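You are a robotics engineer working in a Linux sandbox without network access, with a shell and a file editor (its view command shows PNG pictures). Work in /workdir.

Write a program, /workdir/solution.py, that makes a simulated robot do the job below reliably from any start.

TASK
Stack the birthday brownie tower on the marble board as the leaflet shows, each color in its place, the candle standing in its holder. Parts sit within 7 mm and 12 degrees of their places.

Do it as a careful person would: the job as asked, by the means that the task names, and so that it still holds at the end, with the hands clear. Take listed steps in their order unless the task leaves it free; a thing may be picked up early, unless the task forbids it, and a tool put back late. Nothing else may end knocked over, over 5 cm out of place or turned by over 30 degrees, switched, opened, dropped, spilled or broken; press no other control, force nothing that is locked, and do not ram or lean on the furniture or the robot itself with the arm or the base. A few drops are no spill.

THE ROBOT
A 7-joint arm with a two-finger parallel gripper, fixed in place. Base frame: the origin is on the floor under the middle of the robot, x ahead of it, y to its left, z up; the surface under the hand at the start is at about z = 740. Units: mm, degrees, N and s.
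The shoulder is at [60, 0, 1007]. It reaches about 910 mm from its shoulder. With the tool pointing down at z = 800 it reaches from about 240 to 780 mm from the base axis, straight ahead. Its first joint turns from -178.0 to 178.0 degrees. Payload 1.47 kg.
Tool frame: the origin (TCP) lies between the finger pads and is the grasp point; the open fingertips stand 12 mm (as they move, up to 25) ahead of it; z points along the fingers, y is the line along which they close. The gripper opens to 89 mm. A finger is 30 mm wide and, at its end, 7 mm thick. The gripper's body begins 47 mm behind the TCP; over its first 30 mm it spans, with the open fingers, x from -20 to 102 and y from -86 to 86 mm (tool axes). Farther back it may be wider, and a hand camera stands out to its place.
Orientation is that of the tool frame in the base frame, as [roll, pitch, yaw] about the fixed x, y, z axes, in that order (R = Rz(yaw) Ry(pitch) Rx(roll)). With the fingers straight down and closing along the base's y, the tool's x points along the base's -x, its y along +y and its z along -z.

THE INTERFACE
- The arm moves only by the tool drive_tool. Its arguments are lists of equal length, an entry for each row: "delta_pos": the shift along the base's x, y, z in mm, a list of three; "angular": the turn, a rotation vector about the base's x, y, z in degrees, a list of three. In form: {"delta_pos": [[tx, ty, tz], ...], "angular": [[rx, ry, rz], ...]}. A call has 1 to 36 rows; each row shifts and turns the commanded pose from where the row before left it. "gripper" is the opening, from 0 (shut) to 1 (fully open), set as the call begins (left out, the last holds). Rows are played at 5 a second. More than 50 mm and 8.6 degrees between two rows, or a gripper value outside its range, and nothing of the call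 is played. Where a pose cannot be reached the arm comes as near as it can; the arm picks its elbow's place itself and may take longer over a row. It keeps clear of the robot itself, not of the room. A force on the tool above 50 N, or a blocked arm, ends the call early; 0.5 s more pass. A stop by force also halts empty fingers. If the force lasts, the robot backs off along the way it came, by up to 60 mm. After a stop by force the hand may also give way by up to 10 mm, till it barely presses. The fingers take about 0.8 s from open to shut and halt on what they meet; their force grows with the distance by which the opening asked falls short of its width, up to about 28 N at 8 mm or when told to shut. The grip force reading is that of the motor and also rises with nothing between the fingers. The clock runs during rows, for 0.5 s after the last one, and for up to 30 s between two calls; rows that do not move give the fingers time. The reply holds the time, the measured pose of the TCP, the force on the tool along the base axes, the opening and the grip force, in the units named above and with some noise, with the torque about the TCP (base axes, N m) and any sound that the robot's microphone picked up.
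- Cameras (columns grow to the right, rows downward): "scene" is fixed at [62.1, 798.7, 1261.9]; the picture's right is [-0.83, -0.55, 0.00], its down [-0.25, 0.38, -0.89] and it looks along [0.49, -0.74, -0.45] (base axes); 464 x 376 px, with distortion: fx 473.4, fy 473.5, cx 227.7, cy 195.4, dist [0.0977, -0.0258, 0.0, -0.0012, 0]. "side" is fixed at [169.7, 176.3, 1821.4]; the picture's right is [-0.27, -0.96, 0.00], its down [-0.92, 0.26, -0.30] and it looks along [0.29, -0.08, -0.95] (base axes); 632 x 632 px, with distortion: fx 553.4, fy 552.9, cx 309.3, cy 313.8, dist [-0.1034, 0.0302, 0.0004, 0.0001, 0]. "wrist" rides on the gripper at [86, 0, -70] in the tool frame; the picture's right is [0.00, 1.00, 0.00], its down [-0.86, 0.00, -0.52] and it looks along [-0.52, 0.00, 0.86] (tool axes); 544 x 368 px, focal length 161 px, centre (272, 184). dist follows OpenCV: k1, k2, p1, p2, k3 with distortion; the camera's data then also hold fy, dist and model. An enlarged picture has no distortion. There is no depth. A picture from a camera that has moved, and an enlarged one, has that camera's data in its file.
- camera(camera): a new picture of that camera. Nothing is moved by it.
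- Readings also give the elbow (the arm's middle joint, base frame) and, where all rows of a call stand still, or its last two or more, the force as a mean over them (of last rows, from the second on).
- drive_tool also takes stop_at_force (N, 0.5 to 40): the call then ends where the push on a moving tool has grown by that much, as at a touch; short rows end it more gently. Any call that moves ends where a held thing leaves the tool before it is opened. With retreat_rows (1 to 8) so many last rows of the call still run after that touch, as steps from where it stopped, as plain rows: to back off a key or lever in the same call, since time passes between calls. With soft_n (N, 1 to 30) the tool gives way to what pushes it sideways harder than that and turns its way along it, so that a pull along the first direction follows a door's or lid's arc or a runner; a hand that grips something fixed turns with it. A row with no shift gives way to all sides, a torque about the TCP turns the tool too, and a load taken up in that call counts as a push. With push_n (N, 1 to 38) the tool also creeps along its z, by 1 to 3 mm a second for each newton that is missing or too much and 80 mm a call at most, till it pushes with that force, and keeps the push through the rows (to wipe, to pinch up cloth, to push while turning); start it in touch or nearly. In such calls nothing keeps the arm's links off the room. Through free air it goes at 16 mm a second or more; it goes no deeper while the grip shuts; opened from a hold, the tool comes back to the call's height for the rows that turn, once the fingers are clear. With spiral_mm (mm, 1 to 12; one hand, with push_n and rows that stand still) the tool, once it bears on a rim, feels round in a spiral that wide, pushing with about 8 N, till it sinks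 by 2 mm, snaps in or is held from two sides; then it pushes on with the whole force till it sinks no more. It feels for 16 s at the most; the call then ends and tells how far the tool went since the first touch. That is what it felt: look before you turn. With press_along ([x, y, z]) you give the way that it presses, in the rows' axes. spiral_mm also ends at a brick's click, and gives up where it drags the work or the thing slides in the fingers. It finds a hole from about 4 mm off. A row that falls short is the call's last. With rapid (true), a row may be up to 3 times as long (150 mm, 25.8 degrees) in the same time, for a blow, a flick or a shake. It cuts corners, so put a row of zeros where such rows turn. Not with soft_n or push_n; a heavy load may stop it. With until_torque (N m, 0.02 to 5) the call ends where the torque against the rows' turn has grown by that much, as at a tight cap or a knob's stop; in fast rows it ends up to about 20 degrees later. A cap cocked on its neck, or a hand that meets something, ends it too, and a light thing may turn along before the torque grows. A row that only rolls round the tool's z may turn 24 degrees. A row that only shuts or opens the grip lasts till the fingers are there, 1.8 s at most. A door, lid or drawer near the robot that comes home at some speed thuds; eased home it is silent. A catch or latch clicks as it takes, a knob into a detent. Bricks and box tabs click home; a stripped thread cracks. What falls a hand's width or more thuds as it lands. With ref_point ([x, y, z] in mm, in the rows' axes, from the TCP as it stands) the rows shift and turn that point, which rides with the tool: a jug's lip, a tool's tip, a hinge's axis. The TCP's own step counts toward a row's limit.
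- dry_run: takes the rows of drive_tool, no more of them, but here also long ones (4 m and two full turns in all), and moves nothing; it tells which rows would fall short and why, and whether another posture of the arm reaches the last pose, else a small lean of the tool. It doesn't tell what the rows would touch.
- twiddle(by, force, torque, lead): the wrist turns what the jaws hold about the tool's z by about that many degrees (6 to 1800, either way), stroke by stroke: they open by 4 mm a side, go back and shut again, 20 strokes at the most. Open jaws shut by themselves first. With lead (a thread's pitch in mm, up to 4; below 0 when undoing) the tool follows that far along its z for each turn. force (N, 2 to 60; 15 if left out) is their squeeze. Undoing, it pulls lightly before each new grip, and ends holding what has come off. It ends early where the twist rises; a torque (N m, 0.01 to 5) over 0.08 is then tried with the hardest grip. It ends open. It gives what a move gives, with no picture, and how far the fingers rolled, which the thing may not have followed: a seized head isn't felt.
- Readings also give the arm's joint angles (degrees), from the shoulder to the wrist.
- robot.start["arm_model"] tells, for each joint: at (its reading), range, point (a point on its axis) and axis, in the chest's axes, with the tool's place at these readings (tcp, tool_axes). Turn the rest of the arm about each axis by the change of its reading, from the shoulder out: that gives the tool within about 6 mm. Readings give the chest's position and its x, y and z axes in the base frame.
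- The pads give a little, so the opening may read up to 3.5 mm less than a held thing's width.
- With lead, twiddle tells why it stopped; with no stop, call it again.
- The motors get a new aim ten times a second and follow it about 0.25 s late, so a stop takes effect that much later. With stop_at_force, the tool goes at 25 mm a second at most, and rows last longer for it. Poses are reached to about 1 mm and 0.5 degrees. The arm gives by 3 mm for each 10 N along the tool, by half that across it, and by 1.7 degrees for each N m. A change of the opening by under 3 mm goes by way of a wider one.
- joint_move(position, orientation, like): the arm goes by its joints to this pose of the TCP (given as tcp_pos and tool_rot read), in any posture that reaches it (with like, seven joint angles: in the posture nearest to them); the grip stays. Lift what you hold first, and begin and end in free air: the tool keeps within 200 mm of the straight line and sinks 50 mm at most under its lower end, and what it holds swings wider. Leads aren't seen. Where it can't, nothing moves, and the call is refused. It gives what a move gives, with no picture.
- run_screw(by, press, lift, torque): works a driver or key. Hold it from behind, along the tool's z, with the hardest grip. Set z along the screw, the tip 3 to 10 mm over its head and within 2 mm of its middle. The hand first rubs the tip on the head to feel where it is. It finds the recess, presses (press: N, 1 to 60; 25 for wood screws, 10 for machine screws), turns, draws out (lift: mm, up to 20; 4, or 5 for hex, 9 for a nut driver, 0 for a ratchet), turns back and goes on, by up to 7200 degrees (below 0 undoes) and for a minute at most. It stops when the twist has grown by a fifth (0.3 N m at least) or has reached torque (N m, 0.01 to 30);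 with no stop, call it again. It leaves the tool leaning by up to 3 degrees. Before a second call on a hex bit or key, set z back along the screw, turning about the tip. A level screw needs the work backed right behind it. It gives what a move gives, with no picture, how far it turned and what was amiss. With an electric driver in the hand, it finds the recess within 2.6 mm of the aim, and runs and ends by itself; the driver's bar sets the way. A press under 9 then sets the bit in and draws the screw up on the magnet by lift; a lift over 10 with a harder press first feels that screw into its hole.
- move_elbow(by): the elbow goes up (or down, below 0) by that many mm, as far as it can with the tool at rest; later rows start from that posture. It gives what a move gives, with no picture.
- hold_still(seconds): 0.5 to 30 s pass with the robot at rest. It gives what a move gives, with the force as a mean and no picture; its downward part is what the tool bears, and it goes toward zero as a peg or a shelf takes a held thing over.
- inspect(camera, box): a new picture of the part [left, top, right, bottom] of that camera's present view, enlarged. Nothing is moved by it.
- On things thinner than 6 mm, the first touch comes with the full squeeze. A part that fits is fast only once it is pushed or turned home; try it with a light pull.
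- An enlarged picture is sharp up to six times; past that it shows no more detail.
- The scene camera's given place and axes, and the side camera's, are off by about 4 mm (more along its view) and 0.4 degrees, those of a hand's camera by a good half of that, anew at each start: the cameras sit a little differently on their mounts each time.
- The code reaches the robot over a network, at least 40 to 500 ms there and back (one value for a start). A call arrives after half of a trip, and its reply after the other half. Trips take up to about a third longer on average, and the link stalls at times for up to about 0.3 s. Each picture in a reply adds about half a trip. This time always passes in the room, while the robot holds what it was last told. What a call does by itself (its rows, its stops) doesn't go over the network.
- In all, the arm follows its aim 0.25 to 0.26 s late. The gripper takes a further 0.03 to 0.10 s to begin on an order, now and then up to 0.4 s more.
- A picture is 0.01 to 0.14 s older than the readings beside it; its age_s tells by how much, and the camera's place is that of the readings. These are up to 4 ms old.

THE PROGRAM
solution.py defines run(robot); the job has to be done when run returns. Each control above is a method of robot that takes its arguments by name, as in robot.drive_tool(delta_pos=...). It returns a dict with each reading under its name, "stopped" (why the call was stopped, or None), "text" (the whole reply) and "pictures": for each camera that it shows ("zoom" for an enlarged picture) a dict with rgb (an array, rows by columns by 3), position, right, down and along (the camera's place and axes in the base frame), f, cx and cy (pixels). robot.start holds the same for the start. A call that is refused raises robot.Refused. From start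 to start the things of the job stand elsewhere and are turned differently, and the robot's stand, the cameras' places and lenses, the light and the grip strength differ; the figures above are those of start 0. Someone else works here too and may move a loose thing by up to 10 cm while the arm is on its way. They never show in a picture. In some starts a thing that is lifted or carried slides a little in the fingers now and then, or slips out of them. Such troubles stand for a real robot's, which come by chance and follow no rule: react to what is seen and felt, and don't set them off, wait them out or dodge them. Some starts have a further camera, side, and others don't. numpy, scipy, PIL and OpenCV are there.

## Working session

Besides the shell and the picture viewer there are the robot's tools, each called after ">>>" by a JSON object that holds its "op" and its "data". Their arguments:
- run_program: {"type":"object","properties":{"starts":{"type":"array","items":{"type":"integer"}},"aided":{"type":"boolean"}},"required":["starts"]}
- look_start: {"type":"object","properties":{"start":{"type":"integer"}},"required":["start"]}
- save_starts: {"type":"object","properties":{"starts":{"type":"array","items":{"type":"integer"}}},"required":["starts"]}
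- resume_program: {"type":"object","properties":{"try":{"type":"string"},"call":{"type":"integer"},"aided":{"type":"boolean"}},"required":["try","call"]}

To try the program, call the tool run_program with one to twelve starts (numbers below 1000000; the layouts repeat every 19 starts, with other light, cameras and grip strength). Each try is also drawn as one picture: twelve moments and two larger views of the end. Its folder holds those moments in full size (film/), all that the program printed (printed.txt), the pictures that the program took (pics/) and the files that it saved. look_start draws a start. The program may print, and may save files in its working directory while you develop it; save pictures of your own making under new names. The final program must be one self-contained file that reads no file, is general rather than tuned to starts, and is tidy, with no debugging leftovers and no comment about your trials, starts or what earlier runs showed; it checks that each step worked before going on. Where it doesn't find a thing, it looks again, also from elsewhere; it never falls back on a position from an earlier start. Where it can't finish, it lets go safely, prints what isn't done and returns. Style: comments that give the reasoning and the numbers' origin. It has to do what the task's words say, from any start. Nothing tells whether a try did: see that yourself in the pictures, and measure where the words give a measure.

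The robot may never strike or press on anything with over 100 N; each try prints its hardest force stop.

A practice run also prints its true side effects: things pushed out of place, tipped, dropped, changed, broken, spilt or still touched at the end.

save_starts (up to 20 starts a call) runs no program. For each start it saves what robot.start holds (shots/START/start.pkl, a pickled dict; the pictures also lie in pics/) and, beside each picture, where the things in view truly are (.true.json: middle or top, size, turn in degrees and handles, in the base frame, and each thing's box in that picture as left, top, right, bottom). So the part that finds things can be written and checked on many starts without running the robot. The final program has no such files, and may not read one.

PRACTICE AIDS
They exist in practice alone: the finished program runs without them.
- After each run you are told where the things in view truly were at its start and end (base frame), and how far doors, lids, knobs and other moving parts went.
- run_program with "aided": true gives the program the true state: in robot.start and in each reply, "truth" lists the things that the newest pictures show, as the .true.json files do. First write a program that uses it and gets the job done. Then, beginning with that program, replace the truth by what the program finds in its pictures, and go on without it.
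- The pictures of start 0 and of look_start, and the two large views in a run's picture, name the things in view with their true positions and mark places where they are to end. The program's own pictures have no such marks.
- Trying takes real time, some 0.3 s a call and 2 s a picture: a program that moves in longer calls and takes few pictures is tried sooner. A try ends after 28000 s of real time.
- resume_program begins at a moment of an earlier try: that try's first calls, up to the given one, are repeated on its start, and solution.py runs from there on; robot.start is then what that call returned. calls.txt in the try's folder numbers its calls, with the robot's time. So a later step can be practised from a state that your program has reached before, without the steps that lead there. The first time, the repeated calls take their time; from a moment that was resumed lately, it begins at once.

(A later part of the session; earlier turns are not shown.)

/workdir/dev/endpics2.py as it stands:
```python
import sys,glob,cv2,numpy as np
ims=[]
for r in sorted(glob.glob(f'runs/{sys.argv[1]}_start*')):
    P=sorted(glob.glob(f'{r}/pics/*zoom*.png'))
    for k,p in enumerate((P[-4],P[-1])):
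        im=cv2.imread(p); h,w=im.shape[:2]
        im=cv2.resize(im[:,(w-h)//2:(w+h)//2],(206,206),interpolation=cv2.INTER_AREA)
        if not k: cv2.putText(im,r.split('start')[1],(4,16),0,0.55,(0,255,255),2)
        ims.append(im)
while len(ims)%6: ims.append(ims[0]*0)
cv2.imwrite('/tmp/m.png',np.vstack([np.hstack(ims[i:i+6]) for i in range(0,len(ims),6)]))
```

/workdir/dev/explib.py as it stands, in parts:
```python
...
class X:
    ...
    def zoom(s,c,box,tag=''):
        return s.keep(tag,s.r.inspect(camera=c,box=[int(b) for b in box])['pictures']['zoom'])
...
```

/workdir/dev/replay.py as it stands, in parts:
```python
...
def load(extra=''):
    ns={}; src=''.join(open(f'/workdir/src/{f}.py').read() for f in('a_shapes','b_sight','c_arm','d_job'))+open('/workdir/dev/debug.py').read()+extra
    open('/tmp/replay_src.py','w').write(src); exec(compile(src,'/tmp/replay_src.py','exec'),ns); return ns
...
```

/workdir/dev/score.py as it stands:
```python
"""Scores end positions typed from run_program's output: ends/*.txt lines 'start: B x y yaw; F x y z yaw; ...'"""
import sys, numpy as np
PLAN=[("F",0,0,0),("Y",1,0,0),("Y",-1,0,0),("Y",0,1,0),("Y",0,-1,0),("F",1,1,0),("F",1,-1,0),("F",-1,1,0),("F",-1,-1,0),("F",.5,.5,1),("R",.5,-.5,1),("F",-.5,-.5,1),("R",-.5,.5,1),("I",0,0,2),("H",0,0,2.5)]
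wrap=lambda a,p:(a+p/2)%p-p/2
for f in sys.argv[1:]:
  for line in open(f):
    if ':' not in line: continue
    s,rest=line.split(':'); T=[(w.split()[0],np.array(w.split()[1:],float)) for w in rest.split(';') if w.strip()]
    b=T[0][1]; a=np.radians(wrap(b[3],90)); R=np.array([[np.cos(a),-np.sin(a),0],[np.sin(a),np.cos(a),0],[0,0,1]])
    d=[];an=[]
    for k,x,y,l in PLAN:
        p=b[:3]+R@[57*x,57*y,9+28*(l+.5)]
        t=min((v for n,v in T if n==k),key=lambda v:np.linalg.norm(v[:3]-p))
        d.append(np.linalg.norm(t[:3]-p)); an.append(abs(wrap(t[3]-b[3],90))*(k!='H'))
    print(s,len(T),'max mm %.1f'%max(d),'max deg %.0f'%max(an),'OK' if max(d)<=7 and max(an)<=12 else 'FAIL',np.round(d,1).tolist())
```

View /tmp/m.png

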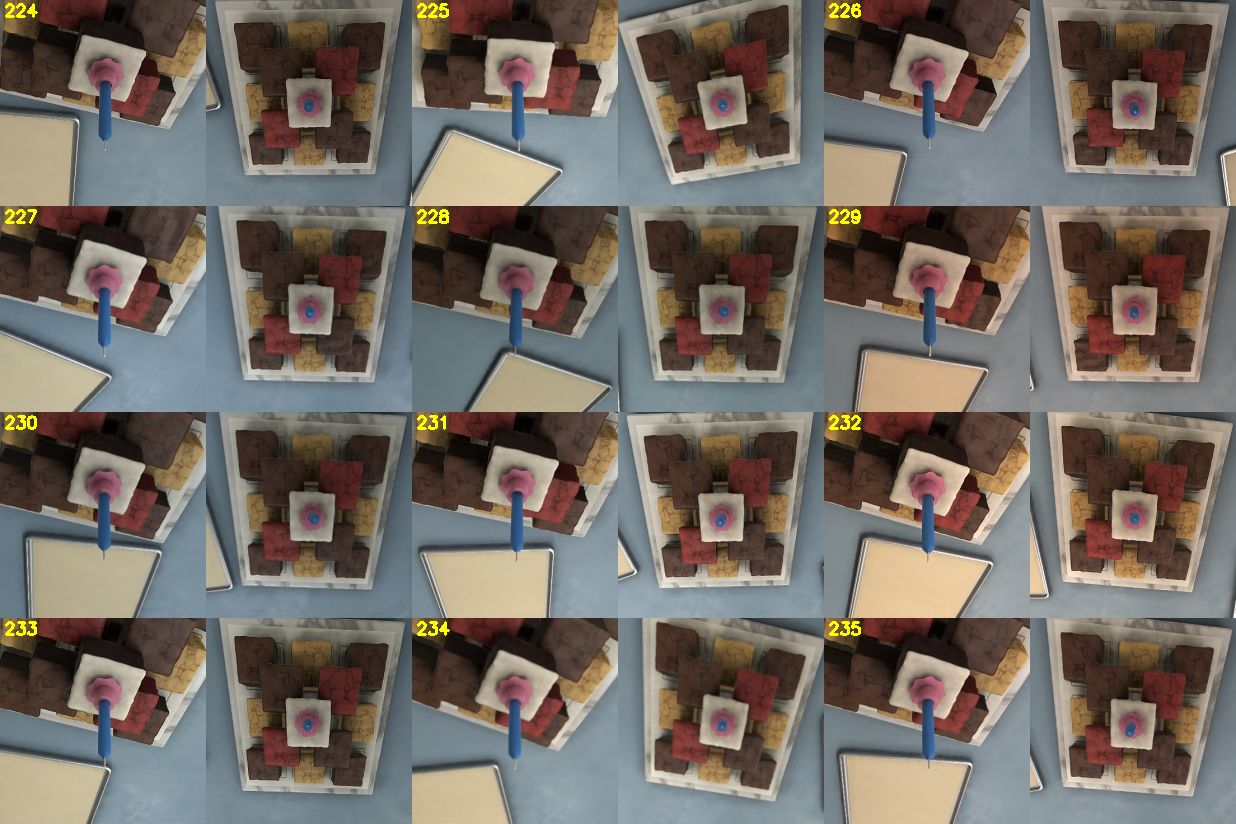

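>>> {"op": "run_program", "data": {"starts": [236,237,238,239,240,241,242,243,244,245,246,247]}}

```text
start 236: the program ran to its end; ended at 556 s after 337 calls; force stops 0; side effects: none; picture: runs/051_start236/film.png
truly, at the start (base frame, mm): marble board middle [642.0, 9.0, 749.0], turned -85.0 degrees; fudge brownie middle [550.0, 310.0, 758.0], turned -115.0 degrees; blondie middle [614.0, -349.0, 758.0], turned -91.0 degrees; blondie middle [609.0, 443.0, 758.0], turned -112.0 degrees; blondie middle [539.0, -275.0, 758.0], turned -93.0 degrees; blondie middle [591.0, 212.0, 758.0], turned -117.0 degrees; fudge brownie middle [616.0, -203.0, 758.0], turned -88.0 degrees; fudge brownie middle [649.0, 346.0, 758.0], turned -112.0 degrees; fudge brownie middle [538.0, -348.0, 758.0], turned -91.0 degrees; fudge brownie middle [579.0, 376.0, 758.0], turned -110.0 degrees; red velvet square middle [537.0, -421.0, 758.0], turned -90.0 degrees; fudge brownie middle [620.0, 279.0, 758.0], turned -109.0 degrees; fudge brownie middle [615.0, -276.0, 758.0], turned -94.0 degrees; red velvet square middle [540.0, -202.0, 758.0], turned -90.0 degrees; iced square middle [521.0, 243.0, 758.0], turned -114.0 degrees; candle holder middle [753.0, -164.0, 762.0], turned -120.0 degrees
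truly, at the end (base frame, mm): marble board middle [642.0, 9.0, 749.0], turned -85.0 degrees; fudge brownie middle [589.0, -56.0, 772.0], turned -85.0 degrees; blondie middle [637.0, 68.0, 772.0], turned -175.0 degrees; blondie middle [645.0, -46.0, 772.0], turned -175.0 degrees; blondie middle [696.0, 14.0, 772.0], turned -85.0 degrees; blondie middle [583.0, 3.0, 772.0], turned -85.0 degrees; fudge brownie middle [641.0, 9.0, 772.0], turned -85.0 degrees; fudge brownie middle [667.0, 39.0, 800.0], turned -85.0 degrees; fudge brownie middle [579.0, 64.0, 772.0], turned -85.0 degrees; fudge brownie middle [616.0, -23.0, 800.0], turned -85.0 degrees; red velvet square middle [612.0, 37.0, 800.0], turned -85.0 degrees; fudge brownie middle [703.0, -46.0, 772.0], turned -85.0 degrees; fudge brownie middle [693.0, 74.0, 772.0], turned -85.0 degrees; red velvet square middle [672.0, -18.0, 800.0], turned -175.0 degrees; iced square middle [642.0, 8.0, 828.0], turned -85.0 degrees; candle holder middle [642.0, 9.0, 842.0], turned -94.0 degrees
The tower stands, with holder and candle.

start 237: the program ran to its end; ended at 683 s after 433 calls; force stops 0; side effects: none; picture: runs/051_start237/film.png
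truly, at the start (base frame, mm): marble board middle [598.0, 14.0, 749.0], turned -93.0 degrees; fudge brownie middle [595.0, 265.0, 758.0], turned -80.0 degrees; blondie middle [581.0, -366.0, 758.0], turned -95.0 degrees; blondie middle [567.0, 408.0, 758.0], turned -77.0 degrees; blondie middle [512.0, -286.0, 758.0], turned -98.0 degrees; blondie middle [684.0, 208.0, 758.0], turned -82.0 degrees; fudge brownie middle [595.0, -221.0, 758.0], turned -93.0 degrees; fudge brownie middle [656.0, 351.0, 758.0], turned -77.0 degrees; fudge brownie middle [505.0, -359.0, 758.0], turned -95.0 degrees; fudge brownie middle [581.0, 336.0, 758.0], turned -76.0 degrees; red velvet square middle [498.0, -432.0, 758.0], turned -95.0 degrees; fudge brownie middle [670.0, 279.0, 758.0], turned -74.0 degrees; fudge brownie middle [588.0, -294.0, 758.0], turned -98.0 degrees; red velvet square middle [519.0, -214.0, 758.0], turned -95.0 degrees; iced square middle [609.0, 193.0, 758.0], turned -79.0 degrees; candle holder middle [700.0, -145.0, 762.0], turned -74.0 degrees
truly, at the end (base frame, mm): marble board middle [598.0, 14.0, 749.0], turned -93.0 degrees; fudge brownie middle [658.0, 68.0, 772.0], turned -92.0 degrees; blondie middle [596.0, -41.0, 772.0], turned -92.0 degrees; blondie middle [600.0, 69.0, 772.0], turned -2.0 degrees; blondie middle [542.0, 15.0, 772.0], turned -92.0 degrees; blondie middle [653.0, 12.0, 772.0], turned -91.0 degrees; fudge brownie middle [653.0, -48.0, 772.0], turned -92.0 degrees; fudge brownie middle [628.0, 42.0, 800.0], turned -92.0 degrees; fudge brownie middle [570.0, -14.0, 800.0], turned -2.0 degrees; fudge brownie middle [539.0, -45.0, 772.0], turned -92.0 degrees; red velvet square middle [572.0, 46.0, 800.0], turned -92.0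 degrees; fudge brownie middle [598.0, 14.0, 772.0], turned -92.0 degrees; fudge brownie middle [543.0, 76.0, 772.0], turned -92.0 degrees; red velvet square middle [625.0, -17.0, 800.0], turned 178.0 degrees; iced square middle [597.0, 15.0, 828.0], turned -92.0 degrees; candle holder middle [597.0, 14.0, 842.0], turned -25.0 degrees
Looking again (Mishap): stopped in row 11: the held thing left the tool; the commanded pose is now the measured one
Looking again (Mishap): stopped in row 8: the held thing left the tool; the commanded pose is now the measured one
The tower stands, with holder and candle.

start 238: the program ran to its end; ended at 747 s after 437 calls; force stops 0; side effects: none; picture: runs/051_start238/film.png
truly, at the start (base frame, mm): marble board middle [575.0, -4.0, 749.0], turned -88.0 degrees; fudge brownie middle [500.0, 249.0, 758.0], turned -70.0 degrees; blondie middle [565.0, -342.0, 758.0], turned -86.0 degrees; blondie middle [447.0, 385.0, 758.0], turned -67.0 degrees; blondie middle [484.0, -274.0, 758.0], turned -88.0 degrees; blondie middle [597.0, 208.0, 758.0], turned -72.0 degrees; fudge brownie middle [555.0, -196.0, 758.0], turned -83.0 degrees; fudge brownie middle [544.0, 344.0, 758.0], turned -67.0 degrees; fudge brownie middle [489.0, -347.0, 758.0], turned -86.0 degrees; fudge brownie middle [474.0, 317.0, 758.0], turned -66.0 degrees; red velvet square middle [494.0, -420.0, 758.0], turned -86.0 degrees; fudge brownie middle [571.0, 276.0, 758.0], turned -64.0 degrees; fudge brownie middle [560.0, -269.0, 758.0], turned -89.0 degrees; red velvet square middle [479.0, -202.0, 758.0], turned -86.0 degrees; iced square middle [526.0, 180.0, 758.0], turned -69.0 degrees; candle holder middle [751.0, -178.0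, 762.0], turned -65.0 degrees
truly, at the end (base frame, mm): marble board middle [575.0, -4.0, 749.0], turned -88.0 degrees; fudge brownie middle [632.0, 56.0, 772.0], turned -89.0 degrees; blondie middle [574.0, 51.0, 772.0], turned 1.0 degrees; blondie middle [576.0, -62.0, 772.0], turned 1.0 degrees; blondie middle [518.0, -5.0, 772.0], turned -89.0 degrees; blondie middle [631.0, -3.0, 772.0], turned -89.0 degrees; fudge brownie middle [636.0, -60.0, 772.0], turned -179.0 degrees; fudge brownie middle [604.0, 24.0, 800.0], turned -89.0 degrees; fudge brownie middle [549.0, -33.0, 800.0], turned -89.0 degrees; fudge brownie middle [519.0, -66.0, 772.0], turned -89.0 degrees; red velvet square middle [547.0, 27.0, 800.0], turned -89.0 degrees; fudge brownie middle [575.0, -4.0, 772.0], turned -89.0 degrees; fudge brownie middle [518.0, 55.0, 772.0], turned -89.0 degrees; red velvet square middle [605.0, -32.0, 800.0], turned 1.0 degrees; iced square middle [575.0, -5.0, 828.0], turned -89.0 degrees; candle holder middle [576.0, -5.0, 842.0], turned -32.0 degrees
Looking again (Mishap): the fudge is no longer where it was
Looking again (Mishap): stopped in row 6: the held thing left the tool; the commanded pose is now the measured one
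The tower stands, with holder and candle.

start 239: the program ran to its end; ended at 682 s after 419 calls; force stops 0; side effects: none; picture: runs/051_start239/film.png
truly, at the start (base frame, mm): marble board middle [582.0, 2.0, 749.0], turned -83.0 degrees; fudge brownie middle [450.0, 282.0, 758.0], turned -108.0 degrees; blondie middle [547.0, -344.0, 758.0], turned -83.0 degrees; blondie middle [491.0, 422.0, 758.0], turned -105.0 degrees; blondie middle [463.0, -280.0, 758.0], turned -86.0 degrees; blondie middle [502.0, 190.0, 758.0], turned -110.0 degrees; fudge brownie middle [531.0, -199.0, 758.0], turned -81.0 degrees; fudge brownie middle [543.0, 330.0, 758.0], turned -105.0 degrees; fudge brownie middle [471.0, -353.0, 758.0], turned -83.0 degrees; fudge brownie middle [470.0, 352.0, 758.0], turned -103.0 degrees; red velvet square middle [480.0, -425.0, 758.0], turned -83.0 degrees; fudge brownie middle [522.0, 260.0, 758.0], turned -102.0 degrees; fudge brownie middle [539.0, -272.0, 758.0], turned -87.0 degrees; red velvet square middle [455.0, -208.0, 758.0], turned -83.0 degrees; iced square middle [429.0, 212.0, 758.0], turned -107.0 degrees; candle holder middle [770.0, -124.0, 762.0], turned -118.0 degrees
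truly, at the end (base frame, mm): marble board middle [582.0, 2.0, 749.0], turned -83.0 degrees; fudge brownie middle [528.0, -60.0, 772.0], turned -83.0 degrees; blondie middle [575.0, 59.0, 772.0], turned -172.0 degrees; blondie middle [589.0, -53.0, 772.0], turned -173.0 degrees; blondie middle [524.0, -6.0, 772.0], turned -83.0 degrees; blondie middle [637.0, 8.0, 772.0], turned -83.0 degrees; fudge brownie middle [583.0, 0.0, 772.0], turned -83.0 degrees; fudge brownie middle [608.0, 33.0, 800.0], turned -83.0 degrees; fudge brownie middle [515.0, 50.0, 772.0], turned -83.0 degrees; fudge brownie middle [556.0, -31.0, 800.0], turned -83.0 degrees; red velvet square middle [550.0, 29.0, 800.0], turned -83.0 degrees; fudge brownie middle [649.0, -48.0, 772.0], turned -173.0 degrees; fudge brownie middle [633.0, 65.0, 772.0], turned 7.0 degrees; red velvet square middle [613.0, -25.0, 800.0], turned -173.0 degrees; iced square middle [581.0, 0.0, 828.0], turned -173.0 degrees; candle holder middle [581.0, 0.0, 842.0], turned -70.0 degrees
Looking again (Mishap): the fingers met something on their way down to the fudge
The tower stands, with holder and candle.

start 240: the program ran to its end; ended at 590 s after 380 calls; force stops 0; side effects: none; picture: runs/051_start240/film.png
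truly, at the start (base frame, mm): marble board middle [629.0, 18.0, 749.0], turned -88.0 degrees; fudge brownie middle [612.0, 271.0, 758.0], turned -73.0 degrees; blondie middle [530.0, -357.0, 758.0], turned -110.0 degrees; blondie middle [566.0, 410.0, 758.0], turned -70.0 degrees; blondie middle [483.0, -262.0, 758.0], turned -112.0 degrees; blondie middle [707.0, 226.0, 758.0], turned -75.0 degrees; fudge brownie middle [579.0, -220.0, 758.0], turned -107.0 degrees; fudge brownie middle [661.0, 364.0, 758.0], turned -70.0 degrees; fudge brownie middle [458.0, -331.0, 758.0], turned -110.0 degrees; fudge brownie middle [589.0, 340.0, 758.0], turned -68.0 degrees; red velvet square middle [433.0, -400.0, 758.0], turned -109.0 degrees; fudge brownie middle [684.0, 295.0, 758.0], turned -67.0 degrees; fudge brownie middle [555.0, -288.0, 758.0], turned -113.0 degrees; red velvet square middle [508.0, -194.0, 758.0], turned -109.0 degrees; iced square middle [635.0, 202.0, 758.0], turned -72.0 degrees; candle holder middle [767.0, -167.0, 762.0], turned -73.0 degrees
truly, at the end (base frame, mm): marble board middle [629.0, 18.0, 749.0], turned -88.0 degrees; fudge brownie middle [685.0, 80.0, 772.0], turned -89.0 degrees; blondie middle [629.0, 75.0, 772.0], turned -179.0 degrees; blondie middle [631.0, -40.0, 772.0], turned 1.0 degrees; blondie middle [572.0, 16.0, 772.0], turned -89.0 degrees; blondie middle [684.0, 20.0, 772.0], turned -89.0 degrees; fudge brownie middle [686.0, -38.0, 772.0], turned -89.0 degrees; fudge brownie middle [659.0, 47.0, 800.0], turned -89.0 degrees; fudge brownie middle [601.0, -10.0, 800.0], turned -89.0 degrees; fudge brownie middle [575.0, -43.0, 772.0], turned -89.0 degrees; red velvet square middle [598.0, 45.0, 800.0], turned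 -179.0 degrees; fudge brownie middle [629.0, 17.0, 772.0], turned -89.0 degrees; fudge brownie middle [572.0, 78.0, 772.0], turned -89.0 degrees; red velvet square middle [659.0, -11.0, 800.0], turned -179.0 degrees; iced square middle [630.0, 18.0, 828.0], turned -89.0 degrees; candle holder middle [629.0, 18.0, 842.0], turned -102.0 degrees
The tower stands, with holder and candle.

start 241: the program ran to its end; ended at 489 s after 357 calls; force stops 0; side effects: none; picture: runs/051_start241/film.png
truly, at the start (base frame, mm): marble board middle [629.0, 12.0, 749.0], turned -86.0 degrees; fudge brownie middle [574.0, 280.0, 758.0], turned -81.0 degrees; blondie middle [522.0, -342.0, 758.0], turned -91.0 degrees; blondie middle [547.0, 423.0, 758.0], turned -78.0 degrees; blondie middle [447.0, -267.0, 758.0], turned -93.0 degrees; blondie middle [662.0, 222.0, 758.0], turned -83.0 degrees; fudge brownie middle [525.0, -196.0, 758.0], turned -88.0 degrees; fudge brownie middle [635.0, 365.0, 758.0], turned -78.0 degrees; fudge brownie middle [446.0, -340.0, 758.0], turned -91.0 degrees; fudge brownie middle [561.0, 352.0, 758.0], turned -76.0 degrees; red velvet square middle [444.0, -413.0, 758.0], turned -91.0 degrees; fudge brownie middle [649.0, 294.0, 758.0], turned -75.0 degrees; fudge brownie middle [523.0, -269.0, 758.0], turned -94.0 degrees; red velvet square middle [449.0, -194.0, 758.0], turned -91.0 degrees; iced square middle [587.0, 208.0, 758.0], turned -80.0 degrees; candle holder middle [715.0, -157.0, 762.0], turned -56.0 degrees
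truly, at the end (base frame, mm): marble board middle [629.0, 12.0, 749.0], turned -86.0 degrees; fudge brownie middle [691.0, -43.0, 772.0], turned -86.0 degrees; blondie middle [626.0, 70.0, 772.0], turned -176.0 degrees; blondie middle [633.0, -46.0, 772.0], turned 4.0 degrees; blondie middle [570.0, 9.0, 772.0], turned -86.0 degrees; blondie middle [684.0, 18.0, 772.0], turned -86.0 degrees; fudge brownie middle [682.0, 76.0, 772.0], turned -86.0 degrees; fudge brownie middle [657.0, 43.0, 800.0], turned -87.0 degrees; fudge brownie middle [604.0, -21.0, 800.0], turned 4.0 degrees; fudge brownie middle [577.0, -51.0, 772.0], turned -86.0 degrees; red velvet square middle [600.0, 42.0, 800.0], turned -86.0 degrees; fudge brownie middle [629.0, 12.0, 772.0], turned -86.0 degrees; fudge brownie middle [570.0, 68.0, 772.0], turned -87.0 degrees; red velvet square middle [660.0, -15.0, 800.0], turned -176.0 degrees; iced square middle [628.0, 13.0, 828.0], turned -86.0 degrees; candle holder middle [629.0, 14.0, 842.0], turned -19.0 degrees
Looking again (Mishap): the iced is no longer where it was
The tower stands, with holder and candle.

start 242: the program ran to its end; ended at 516 s after 334 calls; force stops 0; side effects: none; picture: runs/051_start242/film.png
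truly, at the start (base frame, mm): marble board middle [578.0, -6.0, 749.0], turned -93.0 degrees; fudge brownie middle [573.0, 294.0, 758.0], turned -85.0 degrees; blondie middle [601.0, -325.0, 758.0], turned -74.0 degrees; blondie middle [558.0, 439.0, 758.0], turned -82.0 degrees; blondie middle [508.0, -276.0, 758.0], turned -76.0 degrees; blondie middle [656.0, 229.0, 758.0], turned -88.0 degrees; fudge brownie middle [561.0, -185.0, 758.0], turned -71.0 degrees; fudge brownie middle [641.0, 374.0, 758.0], turned -82.0 degrees; fudge brownie middle [528.0, -346.0, 758.0], turned -74.0 degrees; fudge brownie middle [566.0, 367.0, 758.0], turned -81.0 degrees; red velvet square middle [548.0, -416.0, 758.0], turned -74.0 degrees; fudge brownie middle [649.0, 302.0, 758.0], turned -79.0 degrees; fudge brownie middle [581.0, -255.0, 758.0], turned -77.0 degrees; red velvet square middle [488.0, -206.0, 758.0], turned -74.0 degrees; iced square middle [581.0, 221.0, 758.0], turned -84.0 degrees; candle holder middle [872.0, -46.0, 762.0], turned -101.0 degrees
truly, at the end (base frame, mm): marble board middle [578.0, -6.0, 749.0], turned -93.0 degrees; fudge brownie middle [633.0, -68.0, 772.0], turned -93.0 degrees; blondie middle [580.0, 50.0, 772.0], turned -2.0 degrees; blondie middle [576.0, -64.0, 772.0], turned -93.0 degrees; blondie middle [521.0, -3.0, 772.0], turned -92.0 degrees; blondie middle [634.0, -8.0, 772.0], turned -93.0 degrees; fudge brownie middle [578.0, -6.0, 772.0], turned -92.0 degrees; fudge brownie middle [608.0, 21.0, 800.0], turned -93.0 degrees; fudge brownie middle [548.0, -33.0, 800.0], turned -92.0 degrees; fudge brownie middle [518.0, -63.0, 772.0], turned -92.0 degrees; red velvet square middle [552.0, 27.0, 800.0], turned -92.0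 degrees; fudge brownie middle [639.0, 52.0, 772.0], turned -93.0 degrees; fudge brownie middle [524.0, 57.0, 772.0], turned -92.0 degrees; red velvet square middle [605.0, -36.0, 800.0], turned -2.0 degrees; iced square middle [579.0, -6.0, 828.0], turned -93.0 degrees; candle holder middle [579.0, -6.0, 842.0], turned -165.0 degrees
The tower stands, with holder and candle.

start 243: the program ran to its end; ended at 496 s after 358 calls; force stops 0; side effects: none; picture: runs/051_start243/film.png
truly, at the start (base frame, mm): marble board middle [618.0, 20.0, 749.0], turned -89.0 degrees; fudge brownie middle [633.0, 266.0, 758.0], turned -81.0 degrees; blondie middle [557.0, -338.0, 758.0], turned -83.0 degrees; blondie middle [607.0, 409.0, 758.0], turned -78.0 degrees; blondie middle [473.0, -274.0, 758.0], turned -86.0 degrees; blondie middle [721.0, 208.0, 758.0], turned -83.0 degrees; fudge brownie middle [541.0, -193.0, 758.0], turned -81.0 degrees; fudge brownie middle [694.0, 351.0, 758.0], turned -78.0 degrees; fudge brownie middle [481.0, -346.0, 758.0], turned -83.0 degrees; fudge brownie middle [620.0, 338.0, 758.0], turned -76.0 degrees; red velvet square middle [490.0, -419.0, 758.0], turned -83.0 degrees; fudge brownie middle [708.0, 280.0, 758.0], turned -75.0 degrees; fudge brownie middle [549.0, -265.0, 758.0], turned -87.0 degrees; red velvet square middle [465.0, -201.0, 758.0], turned -83.0 degrees; iced square middle [646.0, 194.0, 758.0], turned -80.0 degrees; candle holder middle [703.0, -218.0, 762.0], turned -92.0 degrees
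truly, at the end (base frame, mm): marble board middle [618.0, 20.0, 749.0], turned -89.0 degrees; fudge brownie middle [674.0, 82.0, 772.0], turned -89.0 degrees; blondie middle [618.0, -38.0, 772.0], turned 1.0 degrees; blondie middle [616.0, 76.0, 772.0], turned 1.0 degrees; blondie middle [558.0, 18.0, 772.0], turned -89.0 degrees; blondie middle [671.0, 22.0, 772.0], turned -89.0 degrees; fudge brownie middle [677.0, -38.0, 772.0], turned -89.0 degrees; fudge brownie middle [590.0, -9.0, 800.0], turned -89.0 degrees; fudge brownie middle [646.0, 49.0, 800.0], turned -89.0 degrees; fudge brownie middle [561.0, 78.0, 772.0], turned -89.0 degrees; red velvet square middle [590.0, 51.0, 800.0], turned -89.0 degrees; fudge brownie middle [618.0, 20.0, 772.0], turned -89.0 degrees; fudge brownie middle [561.0, -39.0, 772.0], turned -89.0 degrees; red velvet square middle [647.0, -7.0, 800.0], turned 1.0 degrees; iced square middle [617.0, 21.0, 828.0], turned -89.0 degrees; candle holder middle [618.0, 21.0, 842.0], turned -54.0 degrees
The tower stands, with holder and candle.

start 244: the program ran to its end; ended at 1006 s after 567 calls; force stops 0; side effects: none; picture: runs/051_start244/film.png
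truly, at the start (base frame, mm): marble board middle [585.0, -5.0, 749.0], turned -80.0 degrees; fudge brownie middle [538.0, 287.0, 758.0], turned -105.0 degrees; blondie middle [667.0, -360.0, 758.0], turned -84.0 degrees; blondie middle [572.0, 429.0, 758.0], turned -102.0 degrees; blondie middle [584.0, -295.0, 758.0], turned -87.0 degrees; blondie middle [594.0, 198.0, 758.0], turned -107.0 degrees; fudge brownie middle [652.0, -215.0, 758.0], turned -81.0 degrees; fudge brownie middle [629.0, 340.0, 758.0], turned -102.0 degrees; fudge brownie middle [591.0, -368.0, 758.0], turned -84.0 degrees; fudge brownie middle [555.0, 358.0, 758.0], turned -100.0 degrees; red velvet square middle [598.0, -440.0, 758.0], turned -84.0 degrees; fudge brownie middle [612.0, 269.0, 758.0], turned -99.0 degrees; fudge brownie middle [659.0, -287.0, 758.0], turned -87.0 degrees; red velvet square middle [577.0, -222.0, 758.0], turned -84.0 degrees; iced square middle [521.0, 216.0, 758.0], turned -104.0 degrees; candle holder middle [789.0, -101.0, 762.0], turned -103.0 degrees
truly, at the end (base frame, mm): marble board middle [585.0, -5.0, 749.0], turned -80.0 degrees; fudge brownie middle [654.0, -52.0, 772.0], turned -170.0 degrees; blondie middle [575.0, 54.0, 772.0], turned -170.0 degrees; blondie middle [595.0, -63.0, 772.0], turned -80.0 degrees; blondie middle [528.0, -14.0, 772.0], turned -80.0 degrees; blondie middle [639.0, 5.0, 772.0], turned -80.0 degrees; fudge brownie middle [585.0, -5.0, 772.0], turned -80.0 degrees; fudge brownie middle [563.0, -38.0, 800.0], turned -170.0 degrees; fudge brownie middle [516.0, 41.0, 772.0], turned -80.0 degrees; fudge brownie middle [540.0, -73.0, 772.0], turned -80.0 degrees; red velvet square middle [551.0, 21.0, 800.0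], turned -80.0 degrees; fudge brownie middle [608.0, 29.0, 800.0], turned -80.0 degrees; fudge brownie middle [631.0, 65.0, 772.0], turned -80.0 degrees; red velvet square middle [619.0, -28.0, 800.0], turned -170.0 degrees; iced square middle [584.0, -5.0, 828.0], turned -81.0 degrees; candle holder middle [585.0, -5.0, 842.0], turned -95.0 degrees
Looking again (Mishap): stopped in row 8: the held thing left the tool; the commanded pose is now the measured one
Looking again (Mishap): stopped in row 12: the held thing left the tool; the commanded pose is now the measured one
Looking again (Mishap): stopped in row 8: the held thing left the tool; the commanded pose is now the measured one
The tower stands, with holder and candle.

start 245: the program ran to its end; ended at 829 s after 562 calls; force stops 0; side effects: none; picture: runs/051_start245/film.png
truly, at the start (base frame, mm): marble board middle [596.0, 8.0, 749.0], turned -92.0 degrees; fudge brownie middle [603.0, 300.0, 758.0], turned -87.0 degrees; blondie middle [539.0, -321.0, 758.0], turned -72.0 degrees; blondie middle [593.0, 446.0, 758.0], turned -84.0 degrees; blondie middle [444.0, -275.0, 758.0], turned -74.0 degrees; blondie middle [684.0, 233.0, 758.0], turned -90.0 degrees; fudge brownie middle [493.0, -182.0, 758.0], turned -69.0 degrees; fudge brownie middle [674.0, 378.0, 758.0], turned -84.0 degrees; fudge brownie middle [467.0, -344.0, 758.0], turned -72.0 degrees; fudge brownie middle [598.0, 373.0, 758.0], turned -83.0 degrees; red velvet square middle [490.0, -414.0, 758.0], turned -71.0 degrees; fudge brownie middle [679.0, 305.0, 758.0], turned -81.0 degrees; fudge brownie middle [516.0, -251.0, 758.0], turned -75.0 degrees; red velvet square middle [421.0, -206.0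, 758.0], turned -71.0 degrees; iced square middle [608.0, 227.0, 758.0], turned -86.0 degrees; candle holder middle [863.0, -82.0, 762.0], turned -112.0 degrees
truly, at the end (base frame, mm): marble board middle [596.0, 8.0, 749.0], turned -92.0 degrees; fudge brownie middle [650.0, -54.0, 772.0], turned -93.0 degrees; blondie middle [598.0, 64.0, 772.0], turned -3.0 degrees; blondie middle [593.0, -51.0, 772.0], turned -92.0 degrees; blondie middle [537.0, 11.0, 772.0], turned -92.0 degrees; blondie middle [653.0, 6.0, 772.0], turned -93.0 degrees; fudge brownie middle [595.0, 8.0, 772.0], turned -93.0 degrees; fudge brownie middle [566.0, -19.0, 800.0], turned -93.0 degrees; fudge brownie middle [626.0, 36.0, 800.0], turned -92.0 degrees; fudge brownie middle [533.0, -44.0, 772.0], turned -92.0 degrees; red velvet square middle [624.0, -22.0, 800.0], turned -3.0 degrees; fudge brownie middle [656.0, 67.0, 772.0], turned -92.0 degrees; fudge brownie middle [543.0, 71.0, 772.0], turned -92.0 degrees; red velvet square middle [568.0, 41.0, 800.0], turned -3.0 degrees; iced square middle [595.0, 8.0, 828.0], turned -93.0 degrees; candle holder middle [594.0, 8.0, 842.0], turned -82.0 degrees
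Looking again (Mishap): stopped in row 7: the held thing left the tool; the commanded pose is now the measured one
Looking again (Mishap): stopped in row 8: the held thing left the tool; the commanded pose is now the measured one
Looking again (Mishap): stopped in row 7: the held thing left the tool; the commanded pose is now the measured one
Looking again (Mishap): stopped in row 8: the held thing left the tool; the commanded pose is now the measured one
The tower stands, with holder and candle.

start 246: the program ran to its end; ended at 487 s after 343 calls; force stops 0; side effects: none; picture: runs/051_start246/film.png
truly, at the start (base frame, mm): marble board middle [570.0, 14.0, 749.0], turned -91.0 degrees; fudge brownie middle [571.0, 314.0, 758.0], turned -107.0 degrees; blondie middle [608.0, -341.0, 758.0], turned -91.0 degrees; blondie middle [609.0, 455.0, 758.0], turned -104.0 degrees; blondie middle [533.0, -266.0, 758.0], turned -93.0 degrees; blondie middle [625.0, 224.0, 758.0], turned -109.0 degrees; fudge brownie middle [610.0, -195.0, 758.0], turned -88.0 degrees; fudge brownie middle [663.0, 365.0, 758.0], turned -104.0 degrees; fudge brownie middle [532.0, -339.0, 758.0], turned -91.0 degrees; fudge brownie middle [590.0, 385.0, 758.0], turned -102.0 degrees; red velvet square middle [530.0, -412.0, 758.0], turned -91.0 degrees; fudge brownie middle [644.0, 294.0, 758.0], turned -100.0 degrees; fudge brownie middle [609.0, -268.0, 758.0], turned -94.0 degrees; red velvet square middle [534.0, -193.0, 758.0], turned -91.0 degrees; iced square middle [551.0, 244.0, 758.0], turned -105.0 degrees; candle holder middle [778.0, -176.0, 762.0], turned -69.0 degrees
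truly, at the end (base frame, mm): marble board middle [570.0, 14.0, 749.0], turned -91.0 degrees; fudge brownie middle [630.0, 72.0, 772.0], turned -92.0 degrees; blondie middle [570.0, 70.0, 772.0], turned -2.0 degrees; blondie middle [569.0, -44.0, 772.0], turned -92.0 degrees; blondie middle [625.0, 14.0, 772.0], turned -92.0 degrees; blondie middle [512.0, 19.0, 772.0], turned -92.0 degrees; fudge brownie middle [569.0, 14.0, 772.0], turned -91.0 degrees; fudge brownie middle [601.0, 43.0, 800.0], turned -92.0 degrees; fudge brownie middle [510.0, -43.0, 772.0], turned -92.0 degrees; fudge brownie middle [539.0, -15.0, 800.0], turned 178.0 degrees; red velvet square middle [543.0, 48.0, 800.0], turned -91.0 degrees; fudge brownie middle [627.0, -47.0, 772.0], turned 178.0 degrees; fudge brownie middle [515.0, 73.0, 772.0], turned -92.0 degrees; red velvet square middle [599.0, -15.0, 800.0], turned -2.0 degrees; iced square middle [571.0, 15.0, 828.0], turned -91.0 degrees; candle holder middle [571.0, 14.0, 842.0], turned -12.0 degrees
The tower stands, with holder and candle.

start 247: the program ran to its end; ended at 533 s after 331 calls; force stops 0; side effects: none; picture: runs/051_start247/film.png
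truly, at the start (base frame, mm): marble board middle [584.0, 3.0, 749.0], turned -91.0 degrees; fudge brownie middle [457.0, 292.0, 758.0], turned -101.0 degrees; blondie middle [648.0, -344.0, 758.0], turned -76.0 degrees; blondie middle [482.0, 436.0, 758.0], turned -98.0 degrees; blondie middle [557.0, -291.0, 758.0], turned -79.0 degrees; blondie middle [520.0, 208.0, 758.0], turned -103.0 degrees; fudge brownie middle [613.0, -202.0, 758.0], turned -73.0 degrees; fudge brownie middle [545.0, 351.0, 758.0], turned -98.0 degrees; fudge brownie middle [574.0, -362.0, 758.0], turned -76.0 degrees; fudge brownie middle [470.0, 364.0, 758.0], turned -96.0 degrees; red velvet square middle [591.0, -433.0, 758.0], turned -76.0 degrees; fudge brownie middle [532.0, 280.0, 758.0], turned -95.0 degrees; fudge brownie middle [630.0, -273.0, 758.0], turned -79.0 degrees; red velvet square middle [539.0, -220.0, 758.0], turned -76.0 degrees; iced square middle [445.0, 220.0, 758.0], turned -100.0 degrees; candle holder middle [788.0, -157.0, 762.0], turned -93.0 degrees
truly, at the end (base frame, mm): marble board middle [584.0, 3.0, 749.0], turned -91.0 degrees; fudge brownie middle [643.0, -58.0, 772.0], turned 180.0 degrees; blondie middle [583.0, 58.0, 772.0], turned -1.0 degrees; blondie middle [584.0, -55.0, 772.0], turned -90.0 degrees; blondie middle [524.0, 3.0, 772.0], turned -90.0 degrees; blondie middle [639.0, 2.0, 772.0], turned -90.0 degrees; fudge brownie middle [584.0, 3.0, 772.0], turned -90.0 degrees; fudge brownie middle [527.0, -57.0, 772.0], turned -91.0 degrees; fudge brownie middle [555.0, -26.0, 800.0], turned -90.0 degrees; fudge brownie middle [613.0, 31.0, 800.0], turned -91.0 degrees; red velvet square middle [555.0, 34.0, 800.0], turned -90.0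 degrees; fudge brownie middle [644.0, 60.0, 772.0], turned -91.0 degrees; fudge brownie middle [528.0, 63.0, 772.0], turned -90.0 degrees; red velvet square middle [612.0, -26.0, 800.0], turned 0.0 degrees; iced square middle [582.0, 2.0, 828.0], turned -90.0 degrees; candle holder middle [582.0, 1.0, 842.0], turned -77.0 degrees
The tower stands, with holder and candle.
```

```bash
cd /workdir && md5sum solution.py dev/good8_final.py && cat > ends/051.txt <<'EOF'
236: B 642 9 749 -85; F 589 -56 772 -85; Y 637 68 772 -175; Y 645 -46 772 -175; Y 696 14 772 -85; Y 583 3 772 -85; F 641 9 772 -85; F 667 39 800 -85; F 579 64 772 -85; F 616 -23 800 -85; R 612 37 800 -85; F 703 -46 772 -85; F 693 74 772 -85; R 672 -18 800 -175; I 642 8 828 -85; H 642 9 842 -94
237: B 598 14 749 -93; F 658 68 772 -92; Y 596 -41 772 -92; Y 600 69 772 -2; Y 542 15 772 -92; Y 653 12 772 -91; F 653 -48 772 -92; F 628 42 800 -92; F 570 -14 800 -2; F 539 -45 772 -92; R 572 46 800 -92; F 598 14 772 -92; F 543 76 772 -92; R 625 -17 800 178; I 597 15 828 -92; H 597 14 842 -25
238: B 575 -4 749 -88; F 632 56 772 -89; Y 574 51 772 1; Y 576 -62 772 1; Y 518 -5 772 -89; Y 631 -3 772 -89; F 636 -60 772 -179; F 604 24 800 -89; F 549 -33 800 -89; F 519 -66 772 -89; R 547 27 800 -89; F 575 -4 772 -89; F 518 55 772 -89; R 605 -32 800 1; I 575 -5 828 -89; H 576 -5 842 -32
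239: B 582 2 749 -83; F 528 -60 772 -83; Y 575 59 772 -172; Y 589 -53 772 -173; Y 524 -6 772 -83; Y 637 8 772 -83; F 583 0 772 -83; F 608 33 800 -83; F 515 50 772 -83; F 556 -31 800 -83; R 550 29 800 -83; F 649 -48 772 -173; F 633 65 772 7; R 613 -25 800 -173; I 581 0 828 -173; H 581 0 842 -70
240: B 629 18 749 -88; F 685 80 772 -89; Y 629 75 772 -179; Y 631 -40 772 1; Y 572 16 772 -89; Y 684 20 772 -89; F 686 -38 772 -89; F 659 47 800 -89; F 601 -10 800 -89; F 575 -43 772 -89; R 598 45 800 -179; F 629 17 772 -89; F 572 78 772 -89; R 659 -11 800 -179; I 630 18 828 -89; H 629 18 842 -102
241: B 629 12 749 -86; F 691 -43 772 -86; Y 626 70 772 -176; Y 633 -46 772 4; Y 570 9 772 -86; Y 684 18 772 -86; F 682 76 772 -86; F 657 43 800 -87; F 604 -21 800 4; F 577 -51 772 -86; R 600 42 800 -86; F 629 12 772 -86; F 570 68 772 -87; R 660 -15 800 -176; I 628 13 828 -86; H 629 14 842 -19
242: B 578 -6 749 -93; F 633 -68 772 -93; Y 580 50 772 -2; Y 576 -64 772 -93; Y 521 -3 772 -92; Y 634 -8 772 -93; F 578 -6 772 -92; F 608 21 800 -93; F 548 -33 800 -92; F 518 -63 772 -92; R 552 27 800 -92; F 639 52 772 -93; F 524 57 772 -92; R 605 -36 800 -2; I 579 -6 828 -93; H 579 -6 842 -165
243: B 618 20 749 -89; F 674 82 772 -89; Y 618 -38 772 1; Y 616 76 772 1; Y 558 18 772 -89; Y 671 22 772 -89; F 677 -38 772 -89; F 590 -9 800 -89; F 646 49 800 -89; F 561 78 772 -89; R 590 51 800 -89; F 618 20 772 -89; F 561 -39 772 -89; R 647 -7 800 1; I 617 21 828 -89; H 618 21 842 -54
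244: B 585 -5 749 -80; F 654 -52 772 -170; Y 575 54 772 -170; Y 595 -63 772 -80; Y 528 -14 772 -80; Y 639 5 772 -80; F 585 -5 772 -80; F 563 -38 800 -170; F 516 41 772 -80; F 540 -73 772 -80; R 551 21 800 -80; F 608 29 800 -80; F 631 65 772 -80; R 619 -28 800 -170; I 584 -5 828 -81; H 585 -5 842 -95
245: B 596 8 749 -92; F 650 -54 772 -93; Y 598 64 772 -3; Y 593 -51 772 -92; Y 537 11 772 -92; Y 653 6 772 -93; F 595 8 772 -93; F 566 -19 800 -93; F 626 36 800 -92; F 533 -44 772 -92; R 624 -22 800 -3; F 656 67 772 -92; F 543 71 772 -92; R 568 41 800 -3; I 595 8 828 -93; H 594 8 842 -82
246: B 570 14 749 -91; F 630 72 772 -92; Y 570 70 772 -2; Y 569 -44 772 -92; Y 625 14 772 -92; Y 512 19 772 -92; F 569 14 772 -91; F 601 43 800 -92; F 510 -43 772 -92; F 539 -15 800 178; R 543 48 800 -91; F 627 -47 772 178; F 515 73 772 -92; R 599 -15 800 -2; I 571 15 828 -91; H 571 14 842 -12
247: B 584 3 749 -91; F 643 -58 772 180; Y 583 58 772 -1; Y 584 -55 772 -90; Y 524 3 772 -90; Y 639 2 772 -90; F 584 3 772 -90; F 527 -57 772 -91; F 555 -26 800 -90; F 613 31 800 -91; R 555 34 800 -90; F 644 60 772 -91; F 528 63 772 -90; R 612 -26 800 0; I 582 2 828 -90; H 582 1 842 -77
EOF
python3 dev/score.py ends/051.txt | cut -c1-33; python3 dev/endpics2.py 051
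for r in runs/04[89]_* runs/05[01]_*; do echo "$(basename $r) slips $(grep -c 'left the tool' $r/printed.txt) moved $(grep -c 'no longer where' $r/printed.txt) other $(grep 'Looking again' $r/printed.txt | grep -vc 'left the tool\|no longer where')"; done | grep -v "slips 0 moved 0 other 0"
```

```text
e24a2c931d4b54db048a8997bd2aa9cb  solution.py
e24a2c931d4b54db048a8997bd2aa9cb  dev/good8_final.py
236 16 max mm 3.5 max deg 0 OK [1
237 16 max mm 5.1 max deg 2 OK [0
238 16 max mm 4.5 max deg 1 OK [0
239 16 max mm 4.6 max deg 1 OK [2
240 16 max mm 5.4 max deg 1 OK [1
241 16 max mm 3.8 max deg 1 OK [0
242 16 max mm 4.2 max deg 1 OK [0
243 16 max mm 4.1 max deg 0 OK [0
244 16 max mm 4.0 max deg 1 OK [0
245 16 max mm 5.0 max deg 1 OK [1
246 16 max mm 5.1 max deg 1 OK [1
247 16 max mm 4.3 max deg 1 OK [0
048_start216 slips 0 moved 1 other 0
049_start218 slips 2 moved 0 other 0
049_start221 slips 0 moved 1 other 0
049_start223 slips 1 moved 0 other 0
050_start224 slips 0 moved 1 other 0
050_start225 slips 1 moved 0 other 0
050_start227 slips 0 moved 1 other 0
050_start230 slips 2 moved 0 other 0
050_start231 slips 0 moved 1 other 0
051_start237 slips 2 moved 0 other 0
051_start238 slips 1 moved 1 other 0
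051_start239 slips 0 moved 0 other 1
051_start241 slips 0 moved 1 other 0
051_start244 slips 3 moved 0 other 0
051_start245 slips 4 moved 0 other 0
```

View /tmp/m.png

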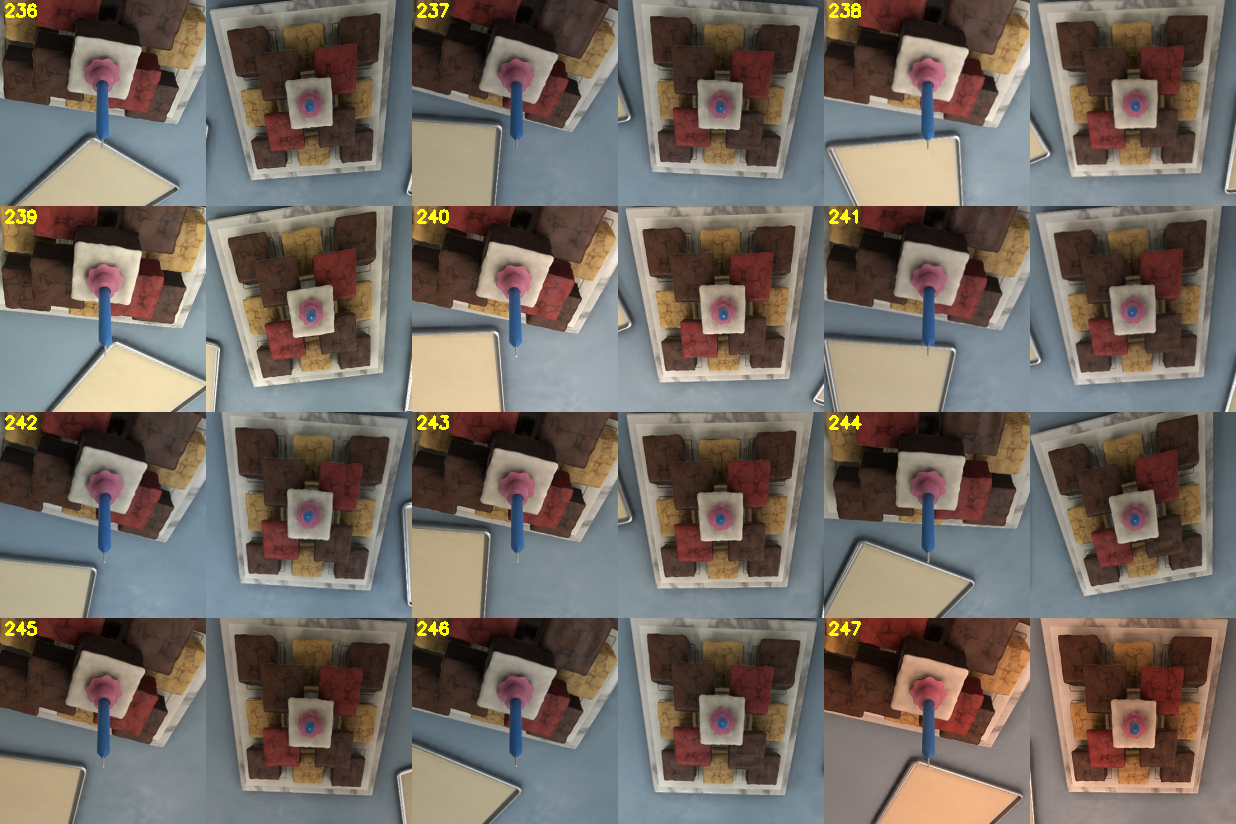

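```bash
cd /workdir && cat > /tmp/mis.py <<'EOF'
import sys,glob,json,cv2,numpy as np
# for each survey after a mishap: the picture before it, the middle overview, and the first close views after it
rows=[]
for r in sys.argv[1:]:
    P=sorted(glob.glob(f'runs/{r}/pics/*zoom.png')); J=[json.load(open(p[:-3]+'json')) for p in P]
    down=[i for i,j in enumerate(J) if j['along'][2]<-0.995 and j['position'][2]>1050]
    firsts=[i for i in down if i-1 not in down and i>10]
    for i in firsts:
        e=i
        while e in down: e+=1
        ims=[cv2.resize(cv2.imread(P[k]),(206,140),interpolation=cv2.INTER_AREA) for k in (i-1,i+1,i+2,i+3,e,e+1)]
        cv2.putText(ims[0],r[-3:],(4,16),0,0.55,(0,255,255),2); rows.append(np.hstack(ims))
cv2.imwrite('/tmp/m.png',np.vstack(rows))
EOF
python3 /tmp/mis.py 051_start239 051_start244 051_start245; cp /tmp/m.png /tmp/m1.png; python3 /tmp/mis.py 049_start218 049_start223 050_start225 050_start230 051_start237 051_start238; cat runs/051_start245/printed.txt | cut -c1-100
```

```text
Looking again (Mishap): stopped in row 7: the held thing left the tool; the commanded pose is now th
Looking again (Mishap): stopped in row 8: the held thing left the tool; the commanded pose is now th
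Looking again (Mishap): stopped in row 7: the held thing left the tool; the commanded pose is now th
Looking again (Mishap): stopped in row 8: the held thing left the tool; the commanded pose is now th
The tower stands, with holder and candle.
```

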